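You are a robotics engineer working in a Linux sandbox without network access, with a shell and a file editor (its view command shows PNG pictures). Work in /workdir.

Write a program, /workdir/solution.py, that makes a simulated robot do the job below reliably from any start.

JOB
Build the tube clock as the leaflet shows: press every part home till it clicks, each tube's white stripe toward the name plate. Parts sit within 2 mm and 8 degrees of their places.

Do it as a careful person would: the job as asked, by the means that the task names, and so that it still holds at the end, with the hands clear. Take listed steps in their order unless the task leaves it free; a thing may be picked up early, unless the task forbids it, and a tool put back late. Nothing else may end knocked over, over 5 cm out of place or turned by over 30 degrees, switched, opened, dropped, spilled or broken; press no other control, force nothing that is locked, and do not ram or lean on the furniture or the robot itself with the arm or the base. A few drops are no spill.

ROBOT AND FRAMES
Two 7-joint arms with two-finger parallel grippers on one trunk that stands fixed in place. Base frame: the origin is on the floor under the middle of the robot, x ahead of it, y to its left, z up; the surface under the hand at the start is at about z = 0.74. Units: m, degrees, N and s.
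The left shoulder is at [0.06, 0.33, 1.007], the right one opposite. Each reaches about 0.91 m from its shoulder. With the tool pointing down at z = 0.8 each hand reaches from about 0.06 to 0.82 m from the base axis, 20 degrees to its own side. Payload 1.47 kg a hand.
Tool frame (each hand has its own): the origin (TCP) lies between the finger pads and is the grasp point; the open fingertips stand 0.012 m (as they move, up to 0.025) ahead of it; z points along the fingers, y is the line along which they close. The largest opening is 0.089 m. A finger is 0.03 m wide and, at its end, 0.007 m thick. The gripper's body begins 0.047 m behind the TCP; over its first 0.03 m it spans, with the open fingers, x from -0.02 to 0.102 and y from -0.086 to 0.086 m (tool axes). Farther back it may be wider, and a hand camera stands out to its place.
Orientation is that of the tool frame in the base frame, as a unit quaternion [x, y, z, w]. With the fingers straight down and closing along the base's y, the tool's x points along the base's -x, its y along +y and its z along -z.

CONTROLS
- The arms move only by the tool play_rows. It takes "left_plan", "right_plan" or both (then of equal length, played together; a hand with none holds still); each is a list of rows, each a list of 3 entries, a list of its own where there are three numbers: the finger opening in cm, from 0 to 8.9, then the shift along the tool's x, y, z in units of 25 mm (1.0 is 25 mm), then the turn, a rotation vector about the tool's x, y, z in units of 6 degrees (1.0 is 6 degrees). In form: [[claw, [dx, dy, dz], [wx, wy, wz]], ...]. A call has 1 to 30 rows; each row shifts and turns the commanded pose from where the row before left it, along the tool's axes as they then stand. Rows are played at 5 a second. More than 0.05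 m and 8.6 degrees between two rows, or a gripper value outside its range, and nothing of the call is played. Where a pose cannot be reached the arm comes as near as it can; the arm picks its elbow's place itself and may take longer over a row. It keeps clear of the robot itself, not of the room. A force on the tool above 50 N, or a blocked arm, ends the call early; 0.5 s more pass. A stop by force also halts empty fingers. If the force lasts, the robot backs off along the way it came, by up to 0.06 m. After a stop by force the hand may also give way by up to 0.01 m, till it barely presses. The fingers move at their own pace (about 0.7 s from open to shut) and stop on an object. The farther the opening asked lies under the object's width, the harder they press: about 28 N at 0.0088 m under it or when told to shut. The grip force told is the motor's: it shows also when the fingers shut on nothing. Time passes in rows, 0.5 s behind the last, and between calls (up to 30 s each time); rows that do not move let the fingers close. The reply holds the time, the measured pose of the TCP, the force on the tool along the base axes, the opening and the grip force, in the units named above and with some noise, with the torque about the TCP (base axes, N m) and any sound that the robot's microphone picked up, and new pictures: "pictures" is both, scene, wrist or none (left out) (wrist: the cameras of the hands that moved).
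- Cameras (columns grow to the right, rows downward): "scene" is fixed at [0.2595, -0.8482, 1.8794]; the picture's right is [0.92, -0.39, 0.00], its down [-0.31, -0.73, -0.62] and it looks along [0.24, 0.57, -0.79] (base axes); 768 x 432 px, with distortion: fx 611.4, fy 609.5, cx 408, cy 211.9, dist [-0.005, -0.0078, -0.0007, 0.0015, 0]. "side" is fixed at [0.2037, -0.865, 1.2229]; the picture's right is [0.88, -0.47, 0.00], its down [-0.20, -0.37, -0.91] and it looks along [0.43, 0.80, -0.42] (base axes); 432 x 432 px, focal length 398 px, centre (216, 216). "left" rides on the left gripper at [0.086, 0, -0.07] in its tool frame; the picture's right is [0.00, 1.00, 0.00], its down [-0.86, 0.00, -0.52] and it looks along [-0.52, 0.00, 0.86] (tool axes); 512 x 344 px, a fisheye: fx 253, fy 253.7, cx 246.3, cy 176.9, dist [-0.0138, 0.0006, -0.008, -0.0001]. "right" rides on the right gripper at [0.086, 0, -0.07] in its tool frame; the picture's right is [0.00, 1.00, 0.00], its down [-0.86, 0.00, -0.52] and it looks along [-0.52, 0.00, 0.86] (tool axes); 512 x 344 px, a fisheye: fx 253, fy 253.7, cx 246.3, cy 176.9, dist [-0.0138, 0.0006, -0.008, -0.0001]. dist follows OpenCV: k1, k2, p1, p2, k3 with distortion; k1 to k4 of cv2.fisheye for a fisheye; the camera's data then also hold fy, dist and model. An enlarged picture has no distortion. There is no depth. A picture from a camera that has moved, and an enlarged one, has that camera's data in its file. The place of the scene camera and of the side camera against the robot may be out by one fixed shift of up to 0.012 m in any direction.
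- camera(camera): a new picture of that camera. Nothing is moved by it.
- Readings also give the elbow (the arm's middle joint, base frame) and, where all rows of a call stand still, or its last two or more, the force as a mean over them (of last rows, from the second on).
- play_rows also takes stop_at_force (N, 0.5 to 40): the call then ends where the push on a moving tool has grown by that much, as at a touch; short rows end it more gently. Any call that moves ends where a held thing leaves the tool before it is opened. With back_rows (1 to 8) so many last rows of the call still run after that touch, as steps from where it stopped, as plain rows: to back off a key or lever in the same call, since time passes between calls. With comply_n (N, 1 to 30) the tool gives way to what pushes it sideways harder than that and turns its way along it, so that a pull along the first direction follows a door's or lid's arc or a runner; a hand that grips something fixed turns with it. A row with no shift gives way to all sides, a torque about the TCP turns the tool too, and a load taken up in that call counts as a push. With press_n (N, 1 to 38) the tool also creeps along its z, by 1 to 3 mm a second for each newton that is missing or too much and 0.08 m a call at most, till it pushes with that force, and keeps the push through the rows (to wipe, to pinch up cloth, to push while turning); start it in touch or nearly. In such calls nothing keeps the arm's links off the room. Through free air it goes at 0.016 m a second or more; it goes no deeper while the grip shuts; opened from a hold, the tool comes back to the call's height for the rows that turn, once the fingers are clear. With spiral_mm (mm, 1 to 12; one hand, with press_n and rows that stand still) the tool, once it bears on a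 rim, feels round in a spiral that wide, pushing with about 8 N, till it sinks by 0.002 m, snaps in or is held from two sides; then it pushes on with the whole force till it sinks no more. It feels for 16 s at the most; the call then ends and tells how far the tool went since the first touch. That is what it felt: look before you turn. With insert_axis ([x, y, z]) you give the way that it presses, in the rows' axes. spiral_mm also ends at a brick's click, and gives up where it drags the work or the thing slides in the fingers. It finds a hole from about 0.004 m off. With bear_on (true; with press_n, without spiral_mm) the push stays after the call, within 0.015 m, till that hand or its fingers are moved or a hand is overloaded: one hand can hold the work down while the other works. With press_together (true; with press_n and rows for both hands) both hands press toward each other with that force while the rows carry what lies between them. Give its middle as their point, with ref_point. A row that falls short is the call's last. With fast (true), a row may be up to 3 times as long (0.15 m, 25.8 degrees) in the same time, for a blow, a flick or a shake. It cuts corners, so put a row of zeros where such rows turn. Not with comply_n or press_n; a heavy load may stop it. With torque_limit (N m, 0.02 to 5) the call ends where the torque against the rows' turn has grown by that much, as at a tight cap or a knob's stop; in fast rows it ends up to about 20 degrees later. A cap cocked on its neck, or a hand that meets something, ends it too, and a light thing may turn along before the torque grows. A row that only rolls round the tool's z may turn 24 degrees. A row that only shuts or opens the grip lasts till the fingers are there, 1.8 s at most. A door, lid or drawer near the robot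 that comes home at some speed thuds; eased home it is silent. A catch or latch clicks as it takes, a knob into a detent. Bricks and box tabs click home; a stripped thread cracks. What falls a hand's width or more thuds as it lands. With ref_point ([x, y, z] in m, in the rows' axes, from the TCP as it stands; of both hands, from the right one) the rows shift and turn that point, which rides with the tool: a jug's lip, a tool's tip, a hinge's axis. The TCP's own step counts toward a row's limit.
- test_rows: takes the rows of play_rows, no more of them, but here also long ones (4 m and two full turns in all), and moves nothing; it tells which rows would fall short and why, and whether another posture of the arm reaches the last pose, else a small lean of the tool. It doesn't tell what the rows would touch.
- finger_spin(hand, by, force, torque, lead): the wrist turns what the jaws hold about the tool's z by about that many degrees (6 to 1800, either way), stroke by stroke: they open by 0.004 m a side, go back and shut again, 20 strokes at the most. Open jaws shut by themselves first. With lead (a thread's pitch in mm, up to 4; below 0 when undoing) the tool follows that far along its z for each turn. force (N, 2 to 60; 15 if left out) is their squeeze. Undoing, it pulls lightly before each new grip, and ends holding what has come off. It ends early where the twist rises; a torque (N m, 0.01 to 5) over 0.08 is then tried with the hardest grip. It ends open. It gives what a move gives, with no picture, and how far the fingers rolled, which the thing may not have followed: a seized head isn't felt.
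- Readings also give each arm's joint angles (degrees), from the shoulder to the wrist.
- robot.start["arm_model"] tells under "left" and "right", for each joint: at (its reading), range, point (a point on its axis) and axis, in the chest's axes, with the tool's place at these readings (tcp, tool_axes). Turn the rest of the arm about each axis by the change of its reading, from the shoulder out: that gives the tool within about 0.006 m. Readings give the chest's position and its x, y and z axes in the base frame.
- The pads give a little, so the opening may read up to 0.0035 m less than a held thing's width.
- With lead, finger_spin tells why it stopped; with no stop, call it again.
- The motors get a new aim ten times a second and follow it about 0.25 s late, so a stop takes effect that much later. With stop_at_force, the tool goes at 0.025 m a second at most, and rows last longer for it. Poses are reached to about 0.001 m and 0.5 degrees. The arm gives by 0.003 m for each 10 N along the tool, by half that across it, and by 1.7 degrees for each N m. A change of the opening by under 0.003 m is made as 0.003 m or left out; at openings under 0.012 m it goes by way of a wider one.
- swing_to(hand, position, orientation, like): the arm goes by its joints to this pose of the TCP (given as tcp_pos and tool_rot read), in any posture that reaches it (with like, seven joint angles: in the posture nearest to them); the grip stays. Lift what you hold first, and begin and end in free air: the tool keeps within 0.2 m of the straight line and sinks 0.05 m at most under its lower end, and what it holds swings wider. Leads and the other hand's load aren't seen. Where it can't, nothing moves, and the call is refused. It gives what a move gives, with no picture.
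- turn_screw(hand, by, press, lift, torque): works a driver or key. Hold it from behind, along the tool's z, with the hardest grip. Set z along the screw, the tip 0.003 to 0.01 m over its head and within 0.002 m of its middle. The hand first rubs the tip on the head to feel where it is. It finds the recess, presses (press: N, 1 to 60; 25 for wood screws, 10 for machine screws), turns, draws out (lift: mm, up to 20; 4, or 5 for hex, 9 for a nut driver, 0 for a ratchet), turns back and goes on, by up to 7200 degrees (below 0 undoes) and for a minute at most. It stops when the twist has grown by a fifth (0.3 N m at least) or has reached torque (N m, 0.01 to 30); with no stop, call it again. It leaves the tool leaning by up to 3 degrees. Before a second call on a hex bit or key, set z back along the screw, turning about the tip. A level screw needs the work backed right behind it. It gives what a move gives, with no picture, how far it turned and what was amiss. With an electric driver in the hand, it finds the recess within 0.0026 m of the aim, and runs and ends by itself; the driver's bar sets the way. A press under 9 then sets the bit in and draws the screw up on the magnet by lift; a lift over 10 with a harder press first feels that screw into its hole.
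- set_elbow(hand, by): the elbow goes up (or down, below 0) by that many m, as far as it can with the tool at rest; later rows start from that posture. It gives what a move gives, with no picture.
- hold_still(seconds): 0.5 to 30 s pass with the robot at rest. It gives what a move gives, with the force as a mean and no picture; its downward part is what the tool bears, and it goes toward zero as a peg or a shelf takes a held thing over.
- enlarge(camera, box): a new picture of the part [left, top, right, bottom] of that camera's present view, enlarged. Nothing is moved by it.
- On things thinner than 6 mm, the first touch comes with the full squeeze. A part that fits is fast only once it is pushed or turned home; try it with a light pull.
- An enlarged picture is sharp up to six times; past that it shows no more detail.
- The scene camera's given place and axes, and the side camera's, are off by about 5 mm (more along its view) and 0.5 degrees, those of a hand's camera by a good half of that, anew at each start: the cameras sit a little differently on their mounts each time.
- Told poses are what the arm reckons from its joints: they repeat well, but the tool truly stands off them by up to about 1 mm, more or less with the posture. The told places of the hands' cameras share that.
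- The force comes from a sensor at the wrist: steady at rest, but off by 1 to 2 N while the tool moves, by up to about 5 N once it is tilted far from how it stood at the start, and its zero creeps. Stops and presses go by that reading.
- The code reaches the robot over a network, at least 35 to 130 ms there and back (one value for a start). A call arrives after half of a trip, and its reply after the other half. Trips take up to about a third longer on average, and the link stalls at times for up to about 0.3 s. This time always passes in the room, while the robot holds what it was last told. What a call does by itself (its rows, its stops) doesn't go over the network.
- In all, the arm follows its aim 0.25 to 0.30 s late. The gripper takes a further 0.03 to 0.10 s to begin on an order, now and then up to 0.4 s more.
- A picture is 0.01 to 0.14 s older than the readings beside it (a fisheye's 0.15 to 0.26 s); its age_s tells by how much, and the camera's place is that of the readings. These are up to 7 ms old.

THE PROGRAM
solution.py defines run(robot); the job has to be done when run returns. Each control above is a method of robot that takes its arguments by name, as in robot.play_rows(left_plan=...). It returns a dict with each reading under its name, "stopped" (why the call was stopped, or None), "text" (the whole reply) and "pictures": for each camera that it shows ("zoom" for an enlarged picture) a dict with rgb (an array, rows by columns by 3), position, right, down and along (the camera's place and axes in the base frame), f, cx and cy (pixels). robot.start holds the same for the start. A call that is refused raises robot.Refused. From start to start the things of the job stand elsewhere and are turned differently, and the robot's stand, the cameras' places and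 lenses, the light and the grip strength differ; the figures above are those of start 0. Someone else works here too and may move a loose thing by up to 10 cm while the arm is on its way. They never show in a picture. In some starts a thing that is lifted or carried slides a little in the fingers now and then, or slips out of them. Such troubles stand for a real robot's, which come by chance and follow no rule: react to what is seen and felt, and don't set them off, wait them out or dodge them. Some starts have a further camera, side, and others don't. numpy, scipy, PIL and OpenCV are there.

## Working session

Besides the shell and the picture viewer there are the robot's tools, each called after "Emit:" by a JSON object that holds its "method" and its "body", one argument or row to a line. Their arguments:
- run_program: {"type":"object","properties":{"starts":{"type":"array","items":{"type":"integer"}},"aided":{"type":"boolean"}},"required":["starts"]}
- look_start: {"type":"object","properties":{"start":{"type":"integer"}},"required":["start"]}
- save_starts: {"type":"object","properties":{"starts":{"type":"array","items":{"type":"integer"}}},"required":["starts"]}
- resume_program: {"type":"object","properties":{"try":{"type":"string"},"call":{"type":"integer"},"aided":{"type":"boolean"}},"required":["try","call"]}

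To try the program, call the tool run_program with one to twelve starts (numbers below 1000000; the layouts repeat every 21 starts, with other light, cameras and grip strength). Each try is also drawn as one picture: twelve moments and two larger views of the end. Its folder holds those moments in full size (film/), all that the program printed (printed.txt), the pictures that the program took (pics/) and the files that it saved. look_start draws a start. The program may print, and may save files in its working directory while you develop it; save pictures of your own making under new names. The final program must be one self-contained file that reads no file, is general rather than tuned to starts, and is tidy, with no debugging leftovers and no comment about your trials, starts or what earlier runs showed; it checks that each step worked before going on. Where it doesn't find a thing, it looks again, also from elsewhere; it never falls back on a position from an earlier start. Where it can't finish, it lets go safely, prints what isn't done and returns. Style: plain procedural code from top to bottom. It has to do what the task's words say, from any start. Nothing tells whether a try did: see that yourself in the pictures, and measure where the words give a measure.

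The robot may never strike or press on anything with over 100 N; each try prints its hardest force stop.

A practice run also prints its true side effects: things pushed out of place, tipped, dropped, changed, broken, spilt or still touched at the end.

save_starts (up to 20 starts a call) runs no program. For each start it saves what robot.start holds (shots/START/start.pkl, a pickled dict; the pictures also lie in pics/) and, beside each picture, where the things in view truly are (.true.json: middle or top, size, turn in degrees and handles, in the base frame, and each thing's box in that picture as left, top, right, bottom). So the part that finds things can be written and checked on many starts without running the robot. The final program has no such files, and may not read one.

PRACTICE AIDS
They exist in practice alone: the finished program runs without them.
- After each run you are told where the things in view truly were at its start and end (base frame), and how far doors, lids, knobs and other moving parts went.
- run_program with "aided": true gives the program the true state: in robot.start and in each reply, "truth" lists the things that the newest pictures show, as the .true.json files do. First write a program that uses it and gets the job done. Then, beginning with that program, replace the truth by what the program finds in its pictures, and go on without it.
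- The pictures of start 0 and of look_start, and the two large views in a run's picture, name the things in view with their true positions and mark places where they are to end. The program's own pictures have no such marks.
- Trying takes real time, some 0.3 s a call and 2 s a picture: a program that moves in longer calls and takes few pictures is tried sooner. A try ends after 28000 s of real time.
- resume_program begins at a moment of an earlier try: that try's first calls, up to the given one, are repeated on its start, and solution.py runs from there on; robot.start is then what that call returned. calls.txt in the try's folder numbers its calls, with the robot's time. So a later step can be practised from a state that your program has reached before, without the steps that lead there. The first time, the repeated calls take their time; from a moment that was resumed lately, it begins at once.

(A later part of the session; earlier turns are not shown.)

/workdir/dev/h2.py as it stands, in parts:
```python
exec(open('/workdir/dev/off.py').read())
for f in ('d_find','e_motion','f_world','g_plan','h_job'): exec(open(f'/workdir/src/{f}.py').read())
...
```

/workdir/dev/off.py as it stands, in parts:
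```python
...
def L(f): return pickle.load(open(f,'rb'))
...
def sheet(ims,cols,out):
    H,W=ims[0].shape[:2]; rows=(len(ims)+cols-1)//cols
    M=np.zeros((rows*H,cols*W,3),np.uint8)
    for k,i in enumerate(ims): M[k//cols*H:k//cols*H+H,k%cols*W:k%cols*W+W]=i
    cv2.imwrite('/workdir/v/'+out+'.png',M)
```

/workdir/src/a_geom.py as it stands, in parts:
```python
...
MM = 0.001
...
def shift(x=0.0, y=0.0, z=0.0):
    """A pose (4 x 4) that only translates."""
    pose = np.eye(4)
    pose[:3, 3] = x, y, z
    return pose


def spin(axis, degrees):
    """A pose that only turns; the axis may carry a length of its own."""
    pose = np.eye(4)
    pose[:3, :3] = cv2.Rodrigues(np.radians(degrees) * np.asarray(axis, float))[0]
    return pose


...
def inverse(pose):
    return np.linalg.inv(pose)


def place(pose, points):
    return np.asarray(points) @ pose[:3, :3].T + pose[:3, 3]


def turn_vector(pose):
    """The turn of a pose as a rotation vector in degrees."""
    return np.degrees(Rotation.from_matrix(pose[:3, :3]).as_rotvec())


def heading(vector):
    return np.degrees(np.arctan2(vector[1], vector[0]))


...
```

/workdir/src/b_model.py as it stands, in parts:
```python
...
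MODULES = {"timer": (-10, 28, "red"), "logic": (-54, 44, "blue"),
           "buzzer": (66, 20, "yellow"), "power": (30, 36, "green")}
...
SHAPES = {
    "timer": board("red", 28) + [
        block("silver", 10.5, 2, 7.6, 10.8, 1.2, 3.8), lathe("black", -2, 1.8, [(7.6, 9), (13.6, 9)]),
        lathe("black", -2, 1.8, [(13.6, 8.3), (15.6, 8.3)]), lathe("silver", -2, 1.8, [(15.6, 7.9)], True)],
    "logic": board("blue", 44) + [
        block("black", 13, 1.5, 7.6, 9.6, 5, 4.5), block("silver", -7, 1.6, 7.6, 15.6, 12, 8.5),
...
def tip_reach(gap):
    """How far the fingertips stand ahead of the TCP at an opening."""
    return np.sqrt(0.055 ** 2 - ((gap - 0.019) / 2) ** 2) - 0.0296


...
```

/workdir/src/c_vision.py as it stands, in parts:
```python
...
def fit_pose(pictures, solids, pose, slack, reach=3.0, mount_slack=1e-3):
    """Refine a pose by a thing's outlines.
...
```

```bash
cd /workdir; cat dev/off.py; ls runs/020_start4 | tr '\n' ' ' | cut -c1-3000; cat > dev/pairs.py <<'E'
exec(open('/workdir/dev/off.py').read())
ims=[]
for g in sys.argv[3:]:
  for f in sorted(glob.glob(g)):
    z=L(f)
    im=z['rgb'].astype(float); im=np.clip((im/np.percentile(im,99))**0.6*255,0,255).astype(np.uint8)[...,::-1].copy()
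    S=int(sys.argv[2]); im=cv2.resize(im,(S,S),interpolation=cv2.INTER_AREA); cv2.putText(im,f[9:-4],(3,14),0,0.5,(0,0,255),1); ims.append(im)
sheet(ims,int(sys.argv[1]),'a')
E
python3 dev/pairs.py 4 380 'runs/020_start4/08[0-9]_[gc]*tube.pkl' 'runs/020_start4/1[01][0-9]_[gc]*tube.pkl' | head
```

```text
import glob,pickle,sys,time
for f in ('a_geom','b_model','c_vision'): exec(open(f'/workdir/src/{f}.py').read())
np.set_printoptions(precision=2,suppress=True,linewidth=160)
def L(f): return pickle.load(open(f,'rb'))
KIND={'clock plinth':'plinth','logic module':'logic','timer module':'timer','power module':'power','buzzer module':'buzzer','smoked hood':'hood','brass knob':'knob','dot lamp':'lamp','glow tube':'tube'}
def tpose(t): return shift(t['centre'][0],t['centre'][1],TABLE_Z)@spin(Z,t['yaw'])
def prep(z,mount=np.eye(4)):
    z=dict(z,pose=camera_pose(z)@mount); z['mount']=z['pose']
    z['layers']=cv2.split(cv2.GaussianBlur(z['rgb'].astype(np.float32),(0,0),0.8))
    z['free']=np.ones(z['rgb'].shape[:2],np.uint8)
    return z
def show(z,solids,pose,half=None,size=400,text='',found=True):
    c=project(z,place(pose,np.concatenate([s[1] for s in solids])))
    m=(c.min(0)+c.max(0))/2; half=half or (c.max(0)-c.min(0)).max()*0.6+5
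    k=size/2/half
    A=np.array([[k,0,size/2-k*m[0]],[0,k,size/2-k*m[1]]])
    im=cv2.warpAffine(z['rgb'],A,(size,size),flags=cv2.INTER_CUBIC)
    im=np.clip(im*(200/np.percentile(im,97)),0,255).astype(np.uint8)[...,::-1].copy()
    for i,(_,V,tr) in enumerate(solids):
        P,n=outline(z,V,pose); uv=project(z,place(pose,P))
        lab=draw_solids(z,solids,pose,z['free'].shape)
        for u in uv[sample(lab,uv-1.5*n,0)==i+1]@A[:,:2].T+A[:,2]: cv2.circle(im,tuple(np.round(u*16).astype(int)),16,(0,255,0) if tr else (255,0,255),-1,cv2.LINE_AA,4)
    cv2.putText(im,text,(3,14),0,0.45,(0,255,255),1)
    return im
def sheet(ims,cols,out):
    H,W=ims[0].shape[:2]; rows=(len(ims)+cols-1)//cols
    M=np.zeros((rows*H,cols*W,3),np.uint8)
    for k,i in enumerate(ims): M[k//cols*H:k//cols*H+H,k%cols*W:k%cols*W+W]=i
    cv2.imwrite('/workdir/v/'+out+'.png',M)
001_wide.pkl 002_wide.pkl 003_wide.pkl 004_wide.pkl 005_wide.pkl 006_wide.pkl 007_wide.pkl 008_wide.pkl 009_calibr_.pkl 010_calibr_.pkl 011_calibr_.pkl 012_calibr_.pkl 013_calibr_.pkl 014_calibr_.pkl 015_examin_timer.pkl 016_pick_timer.pkl 017_grip_timer.pkl 018_locate_timer.pkl 019_check__timer.pkl 020_examin_logic.pkl 021_pick_logic.pkl 022_grip_logic.pkl 023_examin_logic.pkl 024_pick_logic.pkl 025_grip_logic.pkl 026_locate_logic.pkl 027_check__logic.pkl 028_examin_buzzer.pkl 029_pick_buzzer.pkl 030_grip_buzzer.pkl 031_locate_buzzer.pkl 032_check__buzzer.pkl 033_examin_power.pkl 034_pick_power.pkl 035_grip_power.pkl 036_examin_power.pkl 037_pick_power.pkl 038_grip_power.pkl 039_locate_power.pkl 040_check__power.pkl 041_check__power.pkl 042_examin_hood.pkl 043_pick_hood.pkl 044_grip_hood.pkl 045_locate_hood.pkl 046_check__hood.pkl 047_check__hood.pkl 048_check__hood.pkl 049_wide.pkl 050_wide.pkl 051_wide.pkl 052_wide.pkl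 053_wide.pkl 054_wide.pkl 055_wide.pkl 056_wide.pkl 057_examin_hood.pkl 058_pick_hood.pkl 059_grip_hood.pkl 060_locate_hood.pkl 061_check__hood.pkl 062_examin_knob.pkl 063_pick_knob.pkl 064_grip_knob.pkl 065_locate_knob.pkl 066_check__knob.pkl 067_examin_knob.pkl 068_pick_knob.pkl 069_grip_knob.pkl 070_locate_knob.pkl 071_check__knob.pkl 072_examin_lamp.pkl 073_pick_lamp.pkl 074_grip_lamp.pkl 075_locate_lamp.pkl 076_check__lamp.pkl 077_examin_lamp.pkl 078_pick_lamp.pkl 079_grip_lamp.pkl 080_locate_lamp.pkl 081_check__lamp.pkl 082_examin_tube.pkl 083_examin_tube.pkl 084_pick_tube.pkl 085_grip_tube.pkl 086_locate_tube.pkl 087_check__tube.pkl 088_examin_tube.pkl 089_pick_tube.pkl 090_grip_tube.pkl 091_examin_tube.pkl 092_pick_tube.pkl 093_grip_tube.pkl 094_locate_tube.pkl 095_check__tube.pkl 096_examin_tube.pkl 097_examin_tube.pkl 098_examin_tube.pkl 099_pick_tube.pkl 100_grip_tube.pkl 101_locate_tube.pkl 102_check__tube.pkl 103_examin_tube.pkl 104_pick_tube.pkl 105_grip_tube.pkl 106_locate_tube.pkl 107_check__tube.pkl 108_examin_tube.pkl 109_pick_tube.pkl 110_grip_tube.pkl 111_locate_tube.pkl 112_check__tube.pkl 113_examin_tube.pkl 114_examin_tube.pkl 115_examin_tube.pkl 116_pick_tube.pkl 117_grip_tube.pkl 118_locate_tube.pkl 119_check__tube.pkl calls.txt film film.png log.txt pics printed.txt solution.py 
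```

View /workdir/v/a.png

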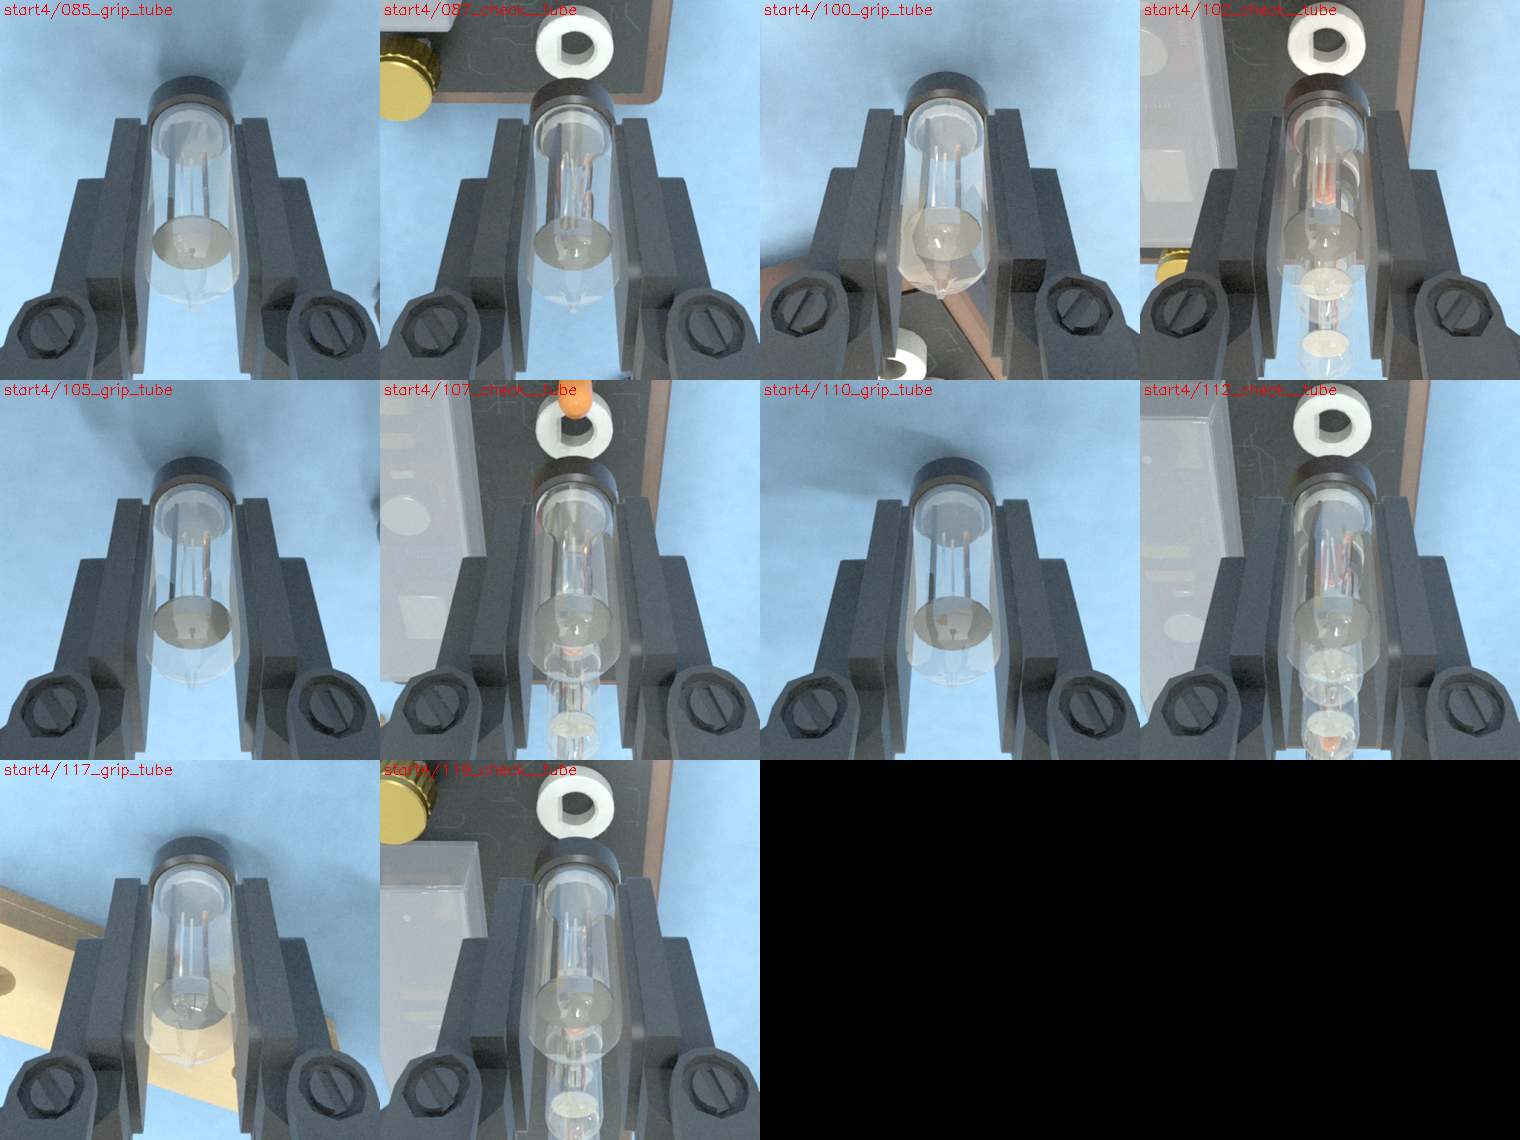

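```bash
cd /workdir; ls shots/18 shots/18/pics; python3 - <<'E'
import json,glob
f=glob.glob('shots/18/pics/*scene*.true.json')[0]
t=json.load(open(f)); t=t if isinstance(t,list) else t.get('things',t)
for x in t: print(json.dumps(x)[:260])
E
python3 dev/pairs.py 6 260 'runs/020_start4/0[1-7][0-9]_[gc][rh]*.pkl'
```

```text
shots/18:
pics
start.pkl

shots/18/pics:
000_left.json
000_left.png
000_left.true.json
000_right.json
000_right.png
000_right.true.json
000_scene.json
000_scene.png
000_scene.true.json
000_side.json
000_side.png
000_side.true.json
{"name": "clock plinth", "centre": [0.513, -0.033, 0.76], "size": [0.26, 0.116, 0.041], "yaw": 74.0, "tilt": 0, "foot_top_z": [0.74, 0.781], "box": [341, 136, 402, 236]}
{"name": "logic module", "centre": [0.547, 0.351, 0.748], "size": [0.044, 0.023, 0.016], "yaw": 15.0, "tilt": 0, "foot_top_z": [0.74, 0.756], "box": [350, 61, 367, 73]}
{"name": "timer module", "centre": [0.585, 0.177, 0.748], "size": [0.028, 0.023, 0.016], "yaw": 133.0, "tilt": 0, "foot_top_z": [0.74, 0.756], "box": [379, 106, 392, 117]}
{"name": "power module", "centre": [0.663, -0.062, 0.75], "size": [0.036, 0.023, 0.019], "yaw": 101.0, "tilt": 0, "foot_top_z": [0.74, 0.759], "box": [432, 174, 448, 189]}
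{"name": "buzzer module", "centre": [0.539, 0.215, 0.749], "size": [0.02, 0.023, 0.018], "yaw": 91.0, "tilt": 0, "foot_top_z": [0.74, 0.758], "box": [359, 99, 370, 107]}
{"name": "smoked hood", "centre": [0.496, -0.419, 0.753], "size": [0.169, 0.04, 0.026], "yaw": 84.0, "tilt": 0, "foot_top_z": [0.74, 0.766], "box": [388, 305, 421, 401]}
{"name": "brass knob", "centre": [0.729, 0.315, 0.748], "size": [0.022, 0.022, 0.015], "yaw": -5.0, "tilt": 0, "foot_top_z": [0.74, 0.755], "box": [423, 60, 432, 69]}
{"name": "brass knob", "centre": [0.62, -0.221, 0.748], "size": [0.022, 0.022, 0.015], "yaw": 153.0, "tilt": 0, "foot_top_z": [0.74, 0.755], "box": [435, 240, 446, 253]}
{"name": "dot lamp", "centre": [0.767, 0.157, 0.762], "size": [0.011, 0.011, 0.043], "yaw": -63.0, "tilt": 0, "foot_top_z": [0.74, 0.783], "box": [455, 94, 460, 107]}
{"name": "dot lamp", "centre": [0.67, -0.414, 0.764], "size": [0.011, 0.011, 0.043], "yaw": 14.0, "tilt": 45, "foot_top_z": [0.743, 0.784], "box": [490, 317, 497, 336]}
{"name": "glow tube", "centre": [0.633, 0.397, 0.771], "size": [0.022, 0.022, 0.062], "yaw": -107.0, "tilt": 0, "foot_top_z": [0.74, 0.801], "box": [383, 33, 391, 54]}
{"name": "glow tube", "centre": [0.43, 0.202, 0.771], "size": [0.022, 0.022, 0.062], "yaw": 1.0, "tilt": 0, "foot_top_z": [0.74, 0.801]}
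{"name": "glow tube", "centre": [0.639, 0.033, 0.771], "size": [0.022, 0.022, 0.062], "yaw": 69.0, "tilt": 0, "foot_top_z": [0.74, 0.801], "box": [416, 136, 425, 156]}
{"name": "glow tube", "centre": [0.751, -0.328, 0.771], "size": [0.022, 0.022, 0.062], "yaw": 175.0, "tilt": 0, "foot_top_z": [0.74, 0.801], "box": [511, 266, 526, 285]}
{"name": "glow tube", "centre": [0.703, 0.023, 0.771], "size": [0.022, 0.022, 0.062], "yaw": 24.0, "tilt": 0, "foot_top_z": [0.74, 0.801], "box": [443, 134, 452, 153]}
{"name": "glow tube", "centre": [0.716, -0.173, 0.771], "size": [0.022, 0.022, 0.062], "yaw": -40.0, "tilt": 0, "foot_top_z": [0.74, 0.801], "box": [471, 203, 484, 222]}
```

View /workdir/v/a.png

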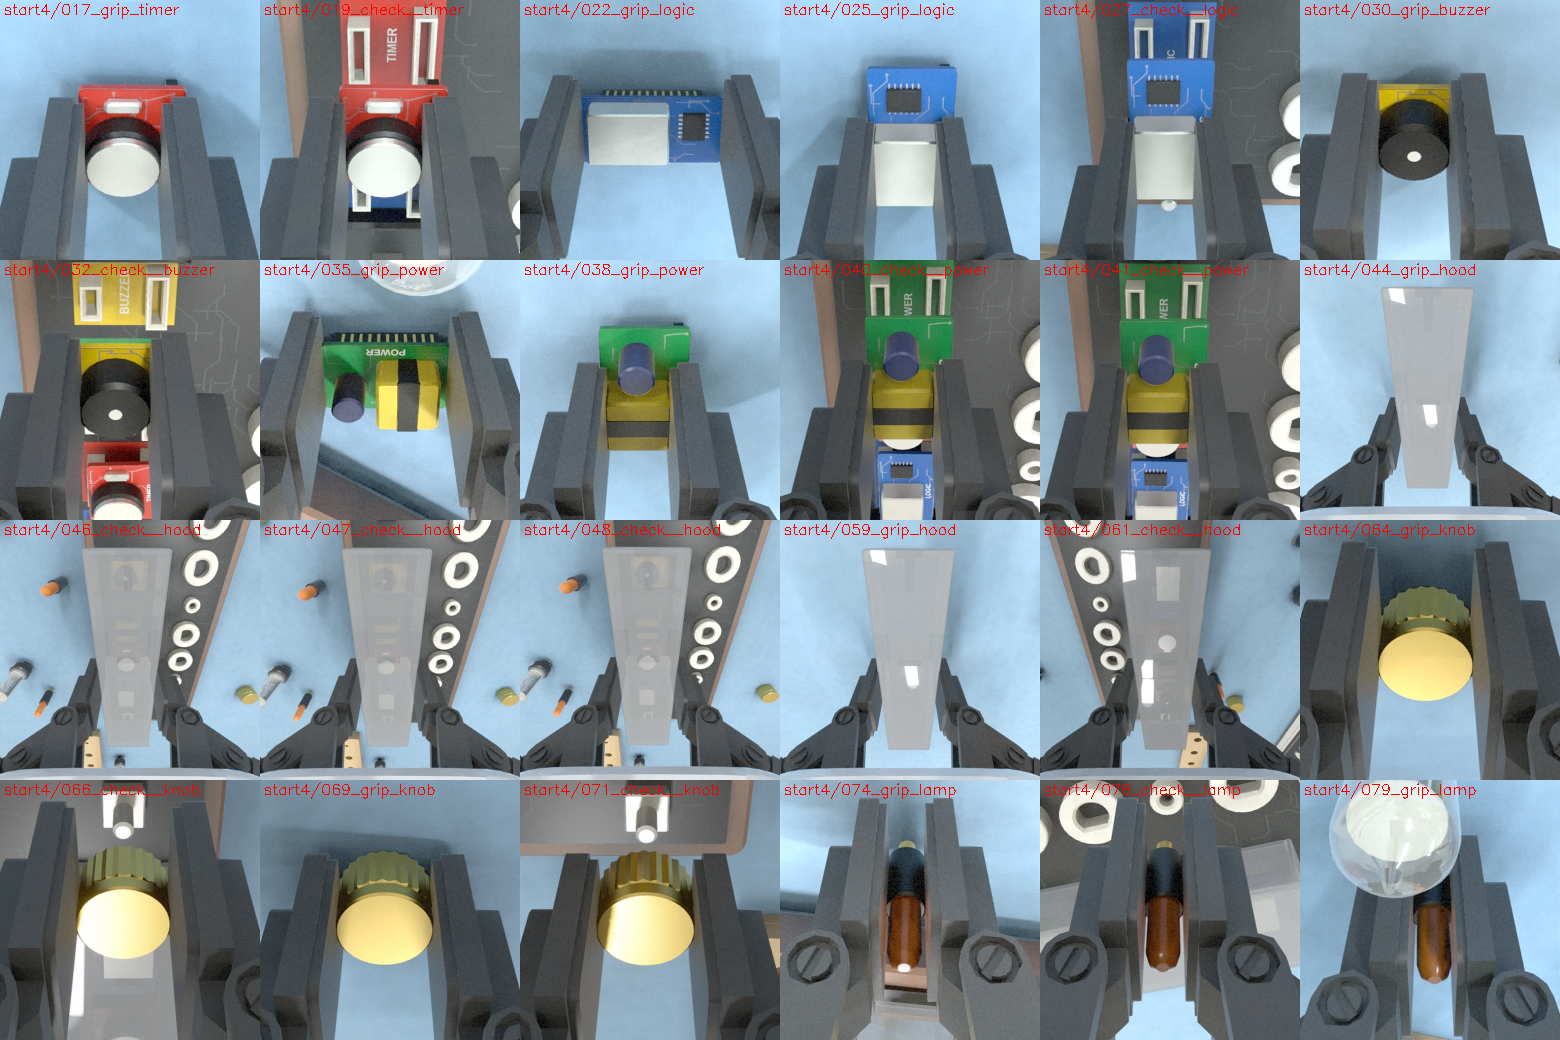

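```bash
cd /workdir; cat > dev/hold.py <<'E'
def fit_hold(picture, tool, load, starts):
    kind, grasp = load["kind"], load["grasp"]
    pivot = shift(*place(grasp, [0, 0, tip_reach(load["width"]) - 0.006])) @ spin(Z, heading(grasp[:3, 0]))
    solids = [(colour, place(inverse(pivot), corners), colour not in ("glass",) and (kind not in MODULES or corners[:,2].min()>5*MM) and not (kind in MODULES and np.ptp(corners[:,2])==0 and corners[0,2]<8*MM)) for colour, corners, traced in SHAPES[kind]]
    slack = [2, 0.4, 3, 0.2, 5, 8 if kind in ("timer", "buzzer") else 0.3]
    start = tool @ load["held"] @ pivot
    fits = [fit_pose([picture], solids, start @ shift(z=-down * MM) @ spin(Y, pitch), slack, 3)[:2] for down, pitch in starts]
    pose, share = max(fits, key=lambda fit: fit[1] + 0.05 * (fit is fits[0]))
    return inverse(tool) @ pose @ inverse(pivot), share
E
cat > dev/h3.py <<'E'
exec(open('/workdir/dev/off.py').read())
for f in ('d_find','e_motion','f_world','g_plan','h_job'): exec(open(f'/workdir/src/{f}.py').read())
def lay(z): z['layers']=cv2.split(cv2.GaussianBlur(z['rgb'].astype(np.float32),(0,0),0.8)); return z
exec(open('/workdir/dev/hold.py').read())
for kind in sys.argv[1].split(','):
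 print('==',kind)
 for d in sorted(glob.glob(sys.argv[2] if len(sys.argv)>2 else 'runs/020_start*')):
  fs=sorted(glob.glob(d+'/*_%s.pkl'%kind)); log=open(d+'/log.txt').read().split('\n'); pushes=[l for l in log if 'PUSH '+kind in l]; k=-1
  for i,f in enumerate(fs):
    if 'check' not in f: continue
    k+=1
    if 'locate' not in fs[i-1]: continue
    a,b=lay(L(fs[i-2])),lay(L(f)); load=a['load']
    ha,sa=fit_hold(a,a['tool'],load,[(0,0)])
    hb,sb=fit_hold(b,b['tool'],dict(load,held=ha),((0, 0), (3, 0), (2, 5), (2, -5)))
    D=inverse(ha)@hb; R=spin(Z,heading(load['grasp'][:3,0]))[:3,:3]
    w=pushes[k].split() if k<len(pushes) else []
    print('%-7s %.2f %.2f x%5.1f y%4.1f z%5.1f p%5.1f t%5.1f'%(f[14:].split('_')[0],sa,sb,*(D[:3,3]@R*1000),*(turn_vector(D)@R)[1:]),'g%4.1f'%((b['gap']-a['gap'])*1000),*w[4:5],w[-1] if 'snap' in ' '.join(w) else 'FAIL')
E
python3 dev/h3.py timer,logic,buzzer,power,hood
```

```text
== timer
1/022   0.75 0.85 x -0.0 y-0.1 z  0.2 p -0.3 t -0.2 g 0.0 8:5.2(0.6,0.1) 2:-0.1(0.0,0.4)
10/019  0.83 0.83 x  0.0 y-0.1 z  0.2 p  0.1 t  0.4 g 0.0 8:5.4(-0.3,0.7) 2:-0.1(1.2,-0.3)
12/019  0.83 0.65 x -0.3 y 0.0 z -0.1 p -0.3 t  0.8 g-0.4 8:7.9(0.0,0.5) FAIL
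12/034  0.82 0.83 x  0.2 y-0.1 z -0.2 p -0.2 t  0.1 g 0.0 8:5.7(1.0,-0.2) 2:-0.3(0.2,-0.1)
13/019  0.80 0.88 x -1.7 y-0.1 z -0.8 p  2.7 t -0.1 g 0.0 8:5.3(1.0,0.3) 2:-0.5(0.5,0.2)
15/019  0.82 0.75 x  0.2 y-0.0 z  0.0 p -0.7 t  0.6 g 0.0 8:5.7(-0.5,0.5) 2:0.1(-0.2,0.8)
18/019  0.78 0.85 x -0.1 y 0.0 z -0.1 p -0.1 t  0.1 g 0.0 8:5.4(-0.5,-0.1) 2:-0.6(0.1,0.3)
2/022   0.62 0.86 x  0.4 y-0.2 z -0.5 p -1.1 t -0.7 g 0.0 8:6.1(0.7,-0.4) 2:-0.3(-0.7,-0.7)
4/019   0.75 0.81 x -1.4 y-0.1 z -0.9 p  2.1 t -0.2 g 0.0 8:5.6(1.1,-0.2) 2:0.2(0.6,0.2)
7/033   0.84 0.85 x -0.2 y-0.0 z  0.2 p  0.4 t  0.1 g 0.0 8:5.5(1.0,-0.2) 2:-0.0(0.7,-0.4)
9/019   0.70 0.63 x  0.2 y-0.1 z  0.1 p  0.0 t -0.2 g 0.0 8:6.2(-1.3,-0.2) 2:-0.2(-0.2,-0.3)
== logic
1/027   0.70 0.80 x -1.9 y-0.0 z -2.0 p  3.9 t -0.0 g 0.0 8:5.4(0.7,0.1) 2:-0.2(-0.1,-0.2)
10/024  0.49 0.74 x -0.2 y 0.0 z -0.4 p -0.9 t -0.0 g 0.0 8:5.4(-0.6,0.4) 2:-0.4(0.6,0.0)
12/042  0.48 0.71 x  0.2 y 0.1 z  0.1 p  0.1 t  0.0 g 0.0 8:5.6(1.1,-0.4) 2:-0.0(0.2,-0.3)
13/024  0.67 0.73 x -0.1 y-0.0 z  0.5 p  0.1 t  0.0 g 0.0 8:4.9(1.4,0.0) FAIL
15/027  0.64 0.73 x -1.7 y 0.1 z -1.4 p  3.8 t -0.0 g-0.4 8:4.9(-0.7,-0.0) 2:-0.7(0.1,0.0)
18/024  0.63 0.70 x -2.2 y 0.0 z -2.5 p  5.3 t -0.0 g 0.0 8:5.2(-1.1,0.2) 2:-0.2(-0.7,0.3)
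2/030   0.64 0.70 x  0.2 y 0.1 z -0.2 p  1.2 t  0.0 g-0.3 8:6.1(0.5,0.6) 2:0.7(-0.8,-0.6)
4/027   0.60 0.67 x -1.6 y 0.1 z -4.3 p  4.6 t  0.0 g-0.3 8:8.6(0.3,-0.1) 2:3.2(0.5,-0.2)
7/038   0.55 0.72 x  0.3 y 0.0 z  0.1 p  1.1 t  0.0 g 0.0 8:5.2(0.6,-0.2) 2:0.3(-0.0,-0.2)
9/027   0.84 0.69 x -0.0 y 0.0 z -0.1 p  0.5 t  0.0 g 0.0 8:5.4(-0.9,-0.2) 2:-0.2(-0.1,-0.2)
== buzzer
1/035   0.88 0.84 x -2.1 y-0.2 z -1.8 p  5.1 t -0.4 g-0.5 8:8.0(1.4,1.6) FAIL
10/029  0.85 0.85 x  0.1 y 0.0 z -0.2 p  0.2 t -0.0 g 0.0 8:5.1(-0.8,0.1) 2:-0.6(-0.3,0.1)
13/030  0.93 0.81 x -2.1 y-0.2 z -0.9 p  5.9 t -0.3 g-0.6 8:7.1(1.5,-0.0) FAIL
13/045  0.88 0.85 x -0.1 y-0.2 z -0.1 p -0.3 t  0.1 g 0.0 8:5.5(1.2,-0.1) 2:0.0(0.7,-0.3)
15/032  0.82 0.82 x -0.0 y-0.1 z -0.4 p -0.2 t  0.0 g 0.0 8:6.0(-0.8,0.0) 2:0.2(0.3,0.1)
18/029  0.85 0.80 x -0.2 y 0.0 z -0.4 p  0.5 t  0.1 g 0.0 8:5.2(-0.5,-0.3) 2:-0.6(-0.8,2.1)
2/035   0.87 0.85 x -0.3 y-0.2 z  0.2 p  0.1 t -0.3 g 0.0 8:6.0(0.5,-0.6) 2:0.1(0.0,-2.2)
4/032   0.88 0.78 x -1.0 y 0.1 z -0.2 p  3.0 t  0.1 g 0.0 8:4.8(-0.3,-0.1) 2:-0.5(-0.8,-0.1)
7/043   0.88 0.79 x -0.1 y-0.2 z  0.1 p -0.1 t -0.1 g 0.0 8:6.1(0.7,-0.0) FAIL
7/058   0.88 0.82 x -0.0 y-0.2 z -0.2 p -0.2 t -0.2 g 0.0 8:5.7(0.8,-0.5) 2:-0.0(-0.7,0.5)
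9/032   0.64 0.87 x -0.2 y-0.2 z -0.7 p -0.6 t -0.3 g 0.0 8:-0.1(-1.4,0.1) FAIL
9/071   0.87 0.79 x -0.4 y-0.2 z -0.4 p -0.6 t -0.4 g 0.0 8:0.9(-1.3,-0.4) FAIL
== power
1/066   0.86 0.88 x -0.8 y 0.1 z -1.8 p -2.7 t -0.0 g 0.0 8:5.4(0.8,0.2) 2:0.5(-0.1,-0.1)
10/034  0.70 0.74 x -0.0 y-0.1 z -0.2 p -0.1 t -0.0 g 0.0 8:5.4(-0.5,0.6) 2:0.2(0.1,1.0)
12/072  0.71 0.77 x -0.2 y-0.1 z -0.6 p  0.0 t -0.0 g 0.0 8:5.6(-0.6,0.2) 2:0.2(0.1,0.1)
13/050  0.80 0.73 x -0.4 y-0.0 z -0.2 p  0.5 t  0.0 g 0.0 8:6.3(1.0,0.2) 2:0.0(-0.2,0.2)
15/037  0.64 0.64 x -0.2 y-0.0 z  0.0 p  0.2 t -0.0 g 0.0 8:5.4(-0.5,0.7) 2:-0.1(0.1,0.7)
18/034  0.44 0.70 x -0.9 y-0.1 z -0.5 p  0.8 t -0.0 g 0.0 8:5.8(1.1,0.2) 2:-0.1(0.3,0.2)
2/043   0.64 0.88 x -0.1 y-0.1 z -0.7 p  0.3 t -0.0 g 0.0 8:6.0(1.0,0.9) FAIL
4/040   0.67 0.86 x -1.6 y 0.2 z -4.0 p  5.4 t  0.0 g-0.3 8:7.9(-0.7,-0.1) FAIL
7/063   0.75 0.79 x -2.0 y 0.1 z -2.3 p  4.3 t  0.0 g-0.5 8:7.6(1.2,0.1) 2:1.5(0.3,0.0)
9/078   0.49 0.82 x -2.6 y-0.1 z -0.9 p  3.4 t  0.0 g-0.4 8:6.1(-1.8,0.9) FAIL
9/093   0.59 0.61 x -0.2 y-0.1 z  0.4 p  0.6 t  0.0 g 0.0 8:6.4(-1.2,0.0) 2:-0.3(0.9,0.1)
== hood
10/039  0.95 0.84 x -0.2 y 0.2 z -0.3 p  0.2 t -0.2 g 0.0 8:1.2(0.5,0.3) 2:-0.2(1.6,1.1)
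12/077  0.72 0.63 x -0.1 y 0.0 z -6.3 p -0.4 t  0.1 g 0.0 8:8.4(0.0,-0.8) FAIL
12/092  0.77 0.39 x  0.8 y 0.1 z -2.5 p -4.2 t -0.0 g 0.0 8:9.7(-0.7,-0.5) FAIL
12/107  0.77 0.86 x -0.0 y-0.2 z -0.5 p  0.2 t  0.1 g 0.0 8:5.6(0.4,-0.1) 2:-0.2(-1.2,-0.3)
13/065  0.98 0.51 x  0.1 y-0.0 z -1.9 p -4.8 t  0.0 g 0.0 8:12.0(1.5,-0.6) FAIL
15/042  0.82 0.91 x  0.2 y 0.1 z -0.6 p  0.1 t  0.0 g 0.0 8:1.2(-0.0,-0.2) 2:-0.3(1.5,1.0)
18/039  0.86 0.82 x  0.2 y-0.1 z -0.4 p  0.1 t -0.2 g 0.0 8:1.2(-0.1,-0.4) 2:-0.1(-0.3,-0.2)
2/050   0.77 0.84 x -0.4 y 0.1 z -0.2 p  0.4 t  0.1 g 0.0 8:1.2(-1.1,-0.1) 2:0.1(-1.4,-0.5)
4/046   0.72 0.95 x -0.3 y 0.3 z -3.5 p  0.5 t  0.1 g 0.0 8:4.4(0.4,0.1) FAIL
4/061   0.74 0.70 x -0.5 y 0.2 z -2.2 p  1.7 t -0.1 g 0.0 8:1.0(-0.8,0.2) 2:0.1(-1.2,0.0)
7/068   1.00 0.84 x  0.8 y 0.1 z  0.3 p -0.2 t  0.2 g 0.0 8:1.0(0.2,-0.3) 2:-0.3(-0.4,-0.4)
9/098   0.80 0.82 x  0.2 y-0.0 z -0.9 p  0.3 t -0.1 g 0.0 8:1.1(-0.8,-0.6) 2:-0.0(-0.7,-0.1)
```

```bash
cd /workdir; python3 dev/pairs.py 4 380 'runs/020_start1/03[35]_*.pkl' 'runs/020_start13/028_*.pkl' 'runs/020_start13/030_*.pkl' 'runs/020_start7/04[13]_*.pkl' 'runs/020_start12/01[79]_*.pkl' 'runs/020_start1/02[57]_*.pkl' 'runs/020_start4/02[57]_*.pkl'
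```

```text
(no output)
```

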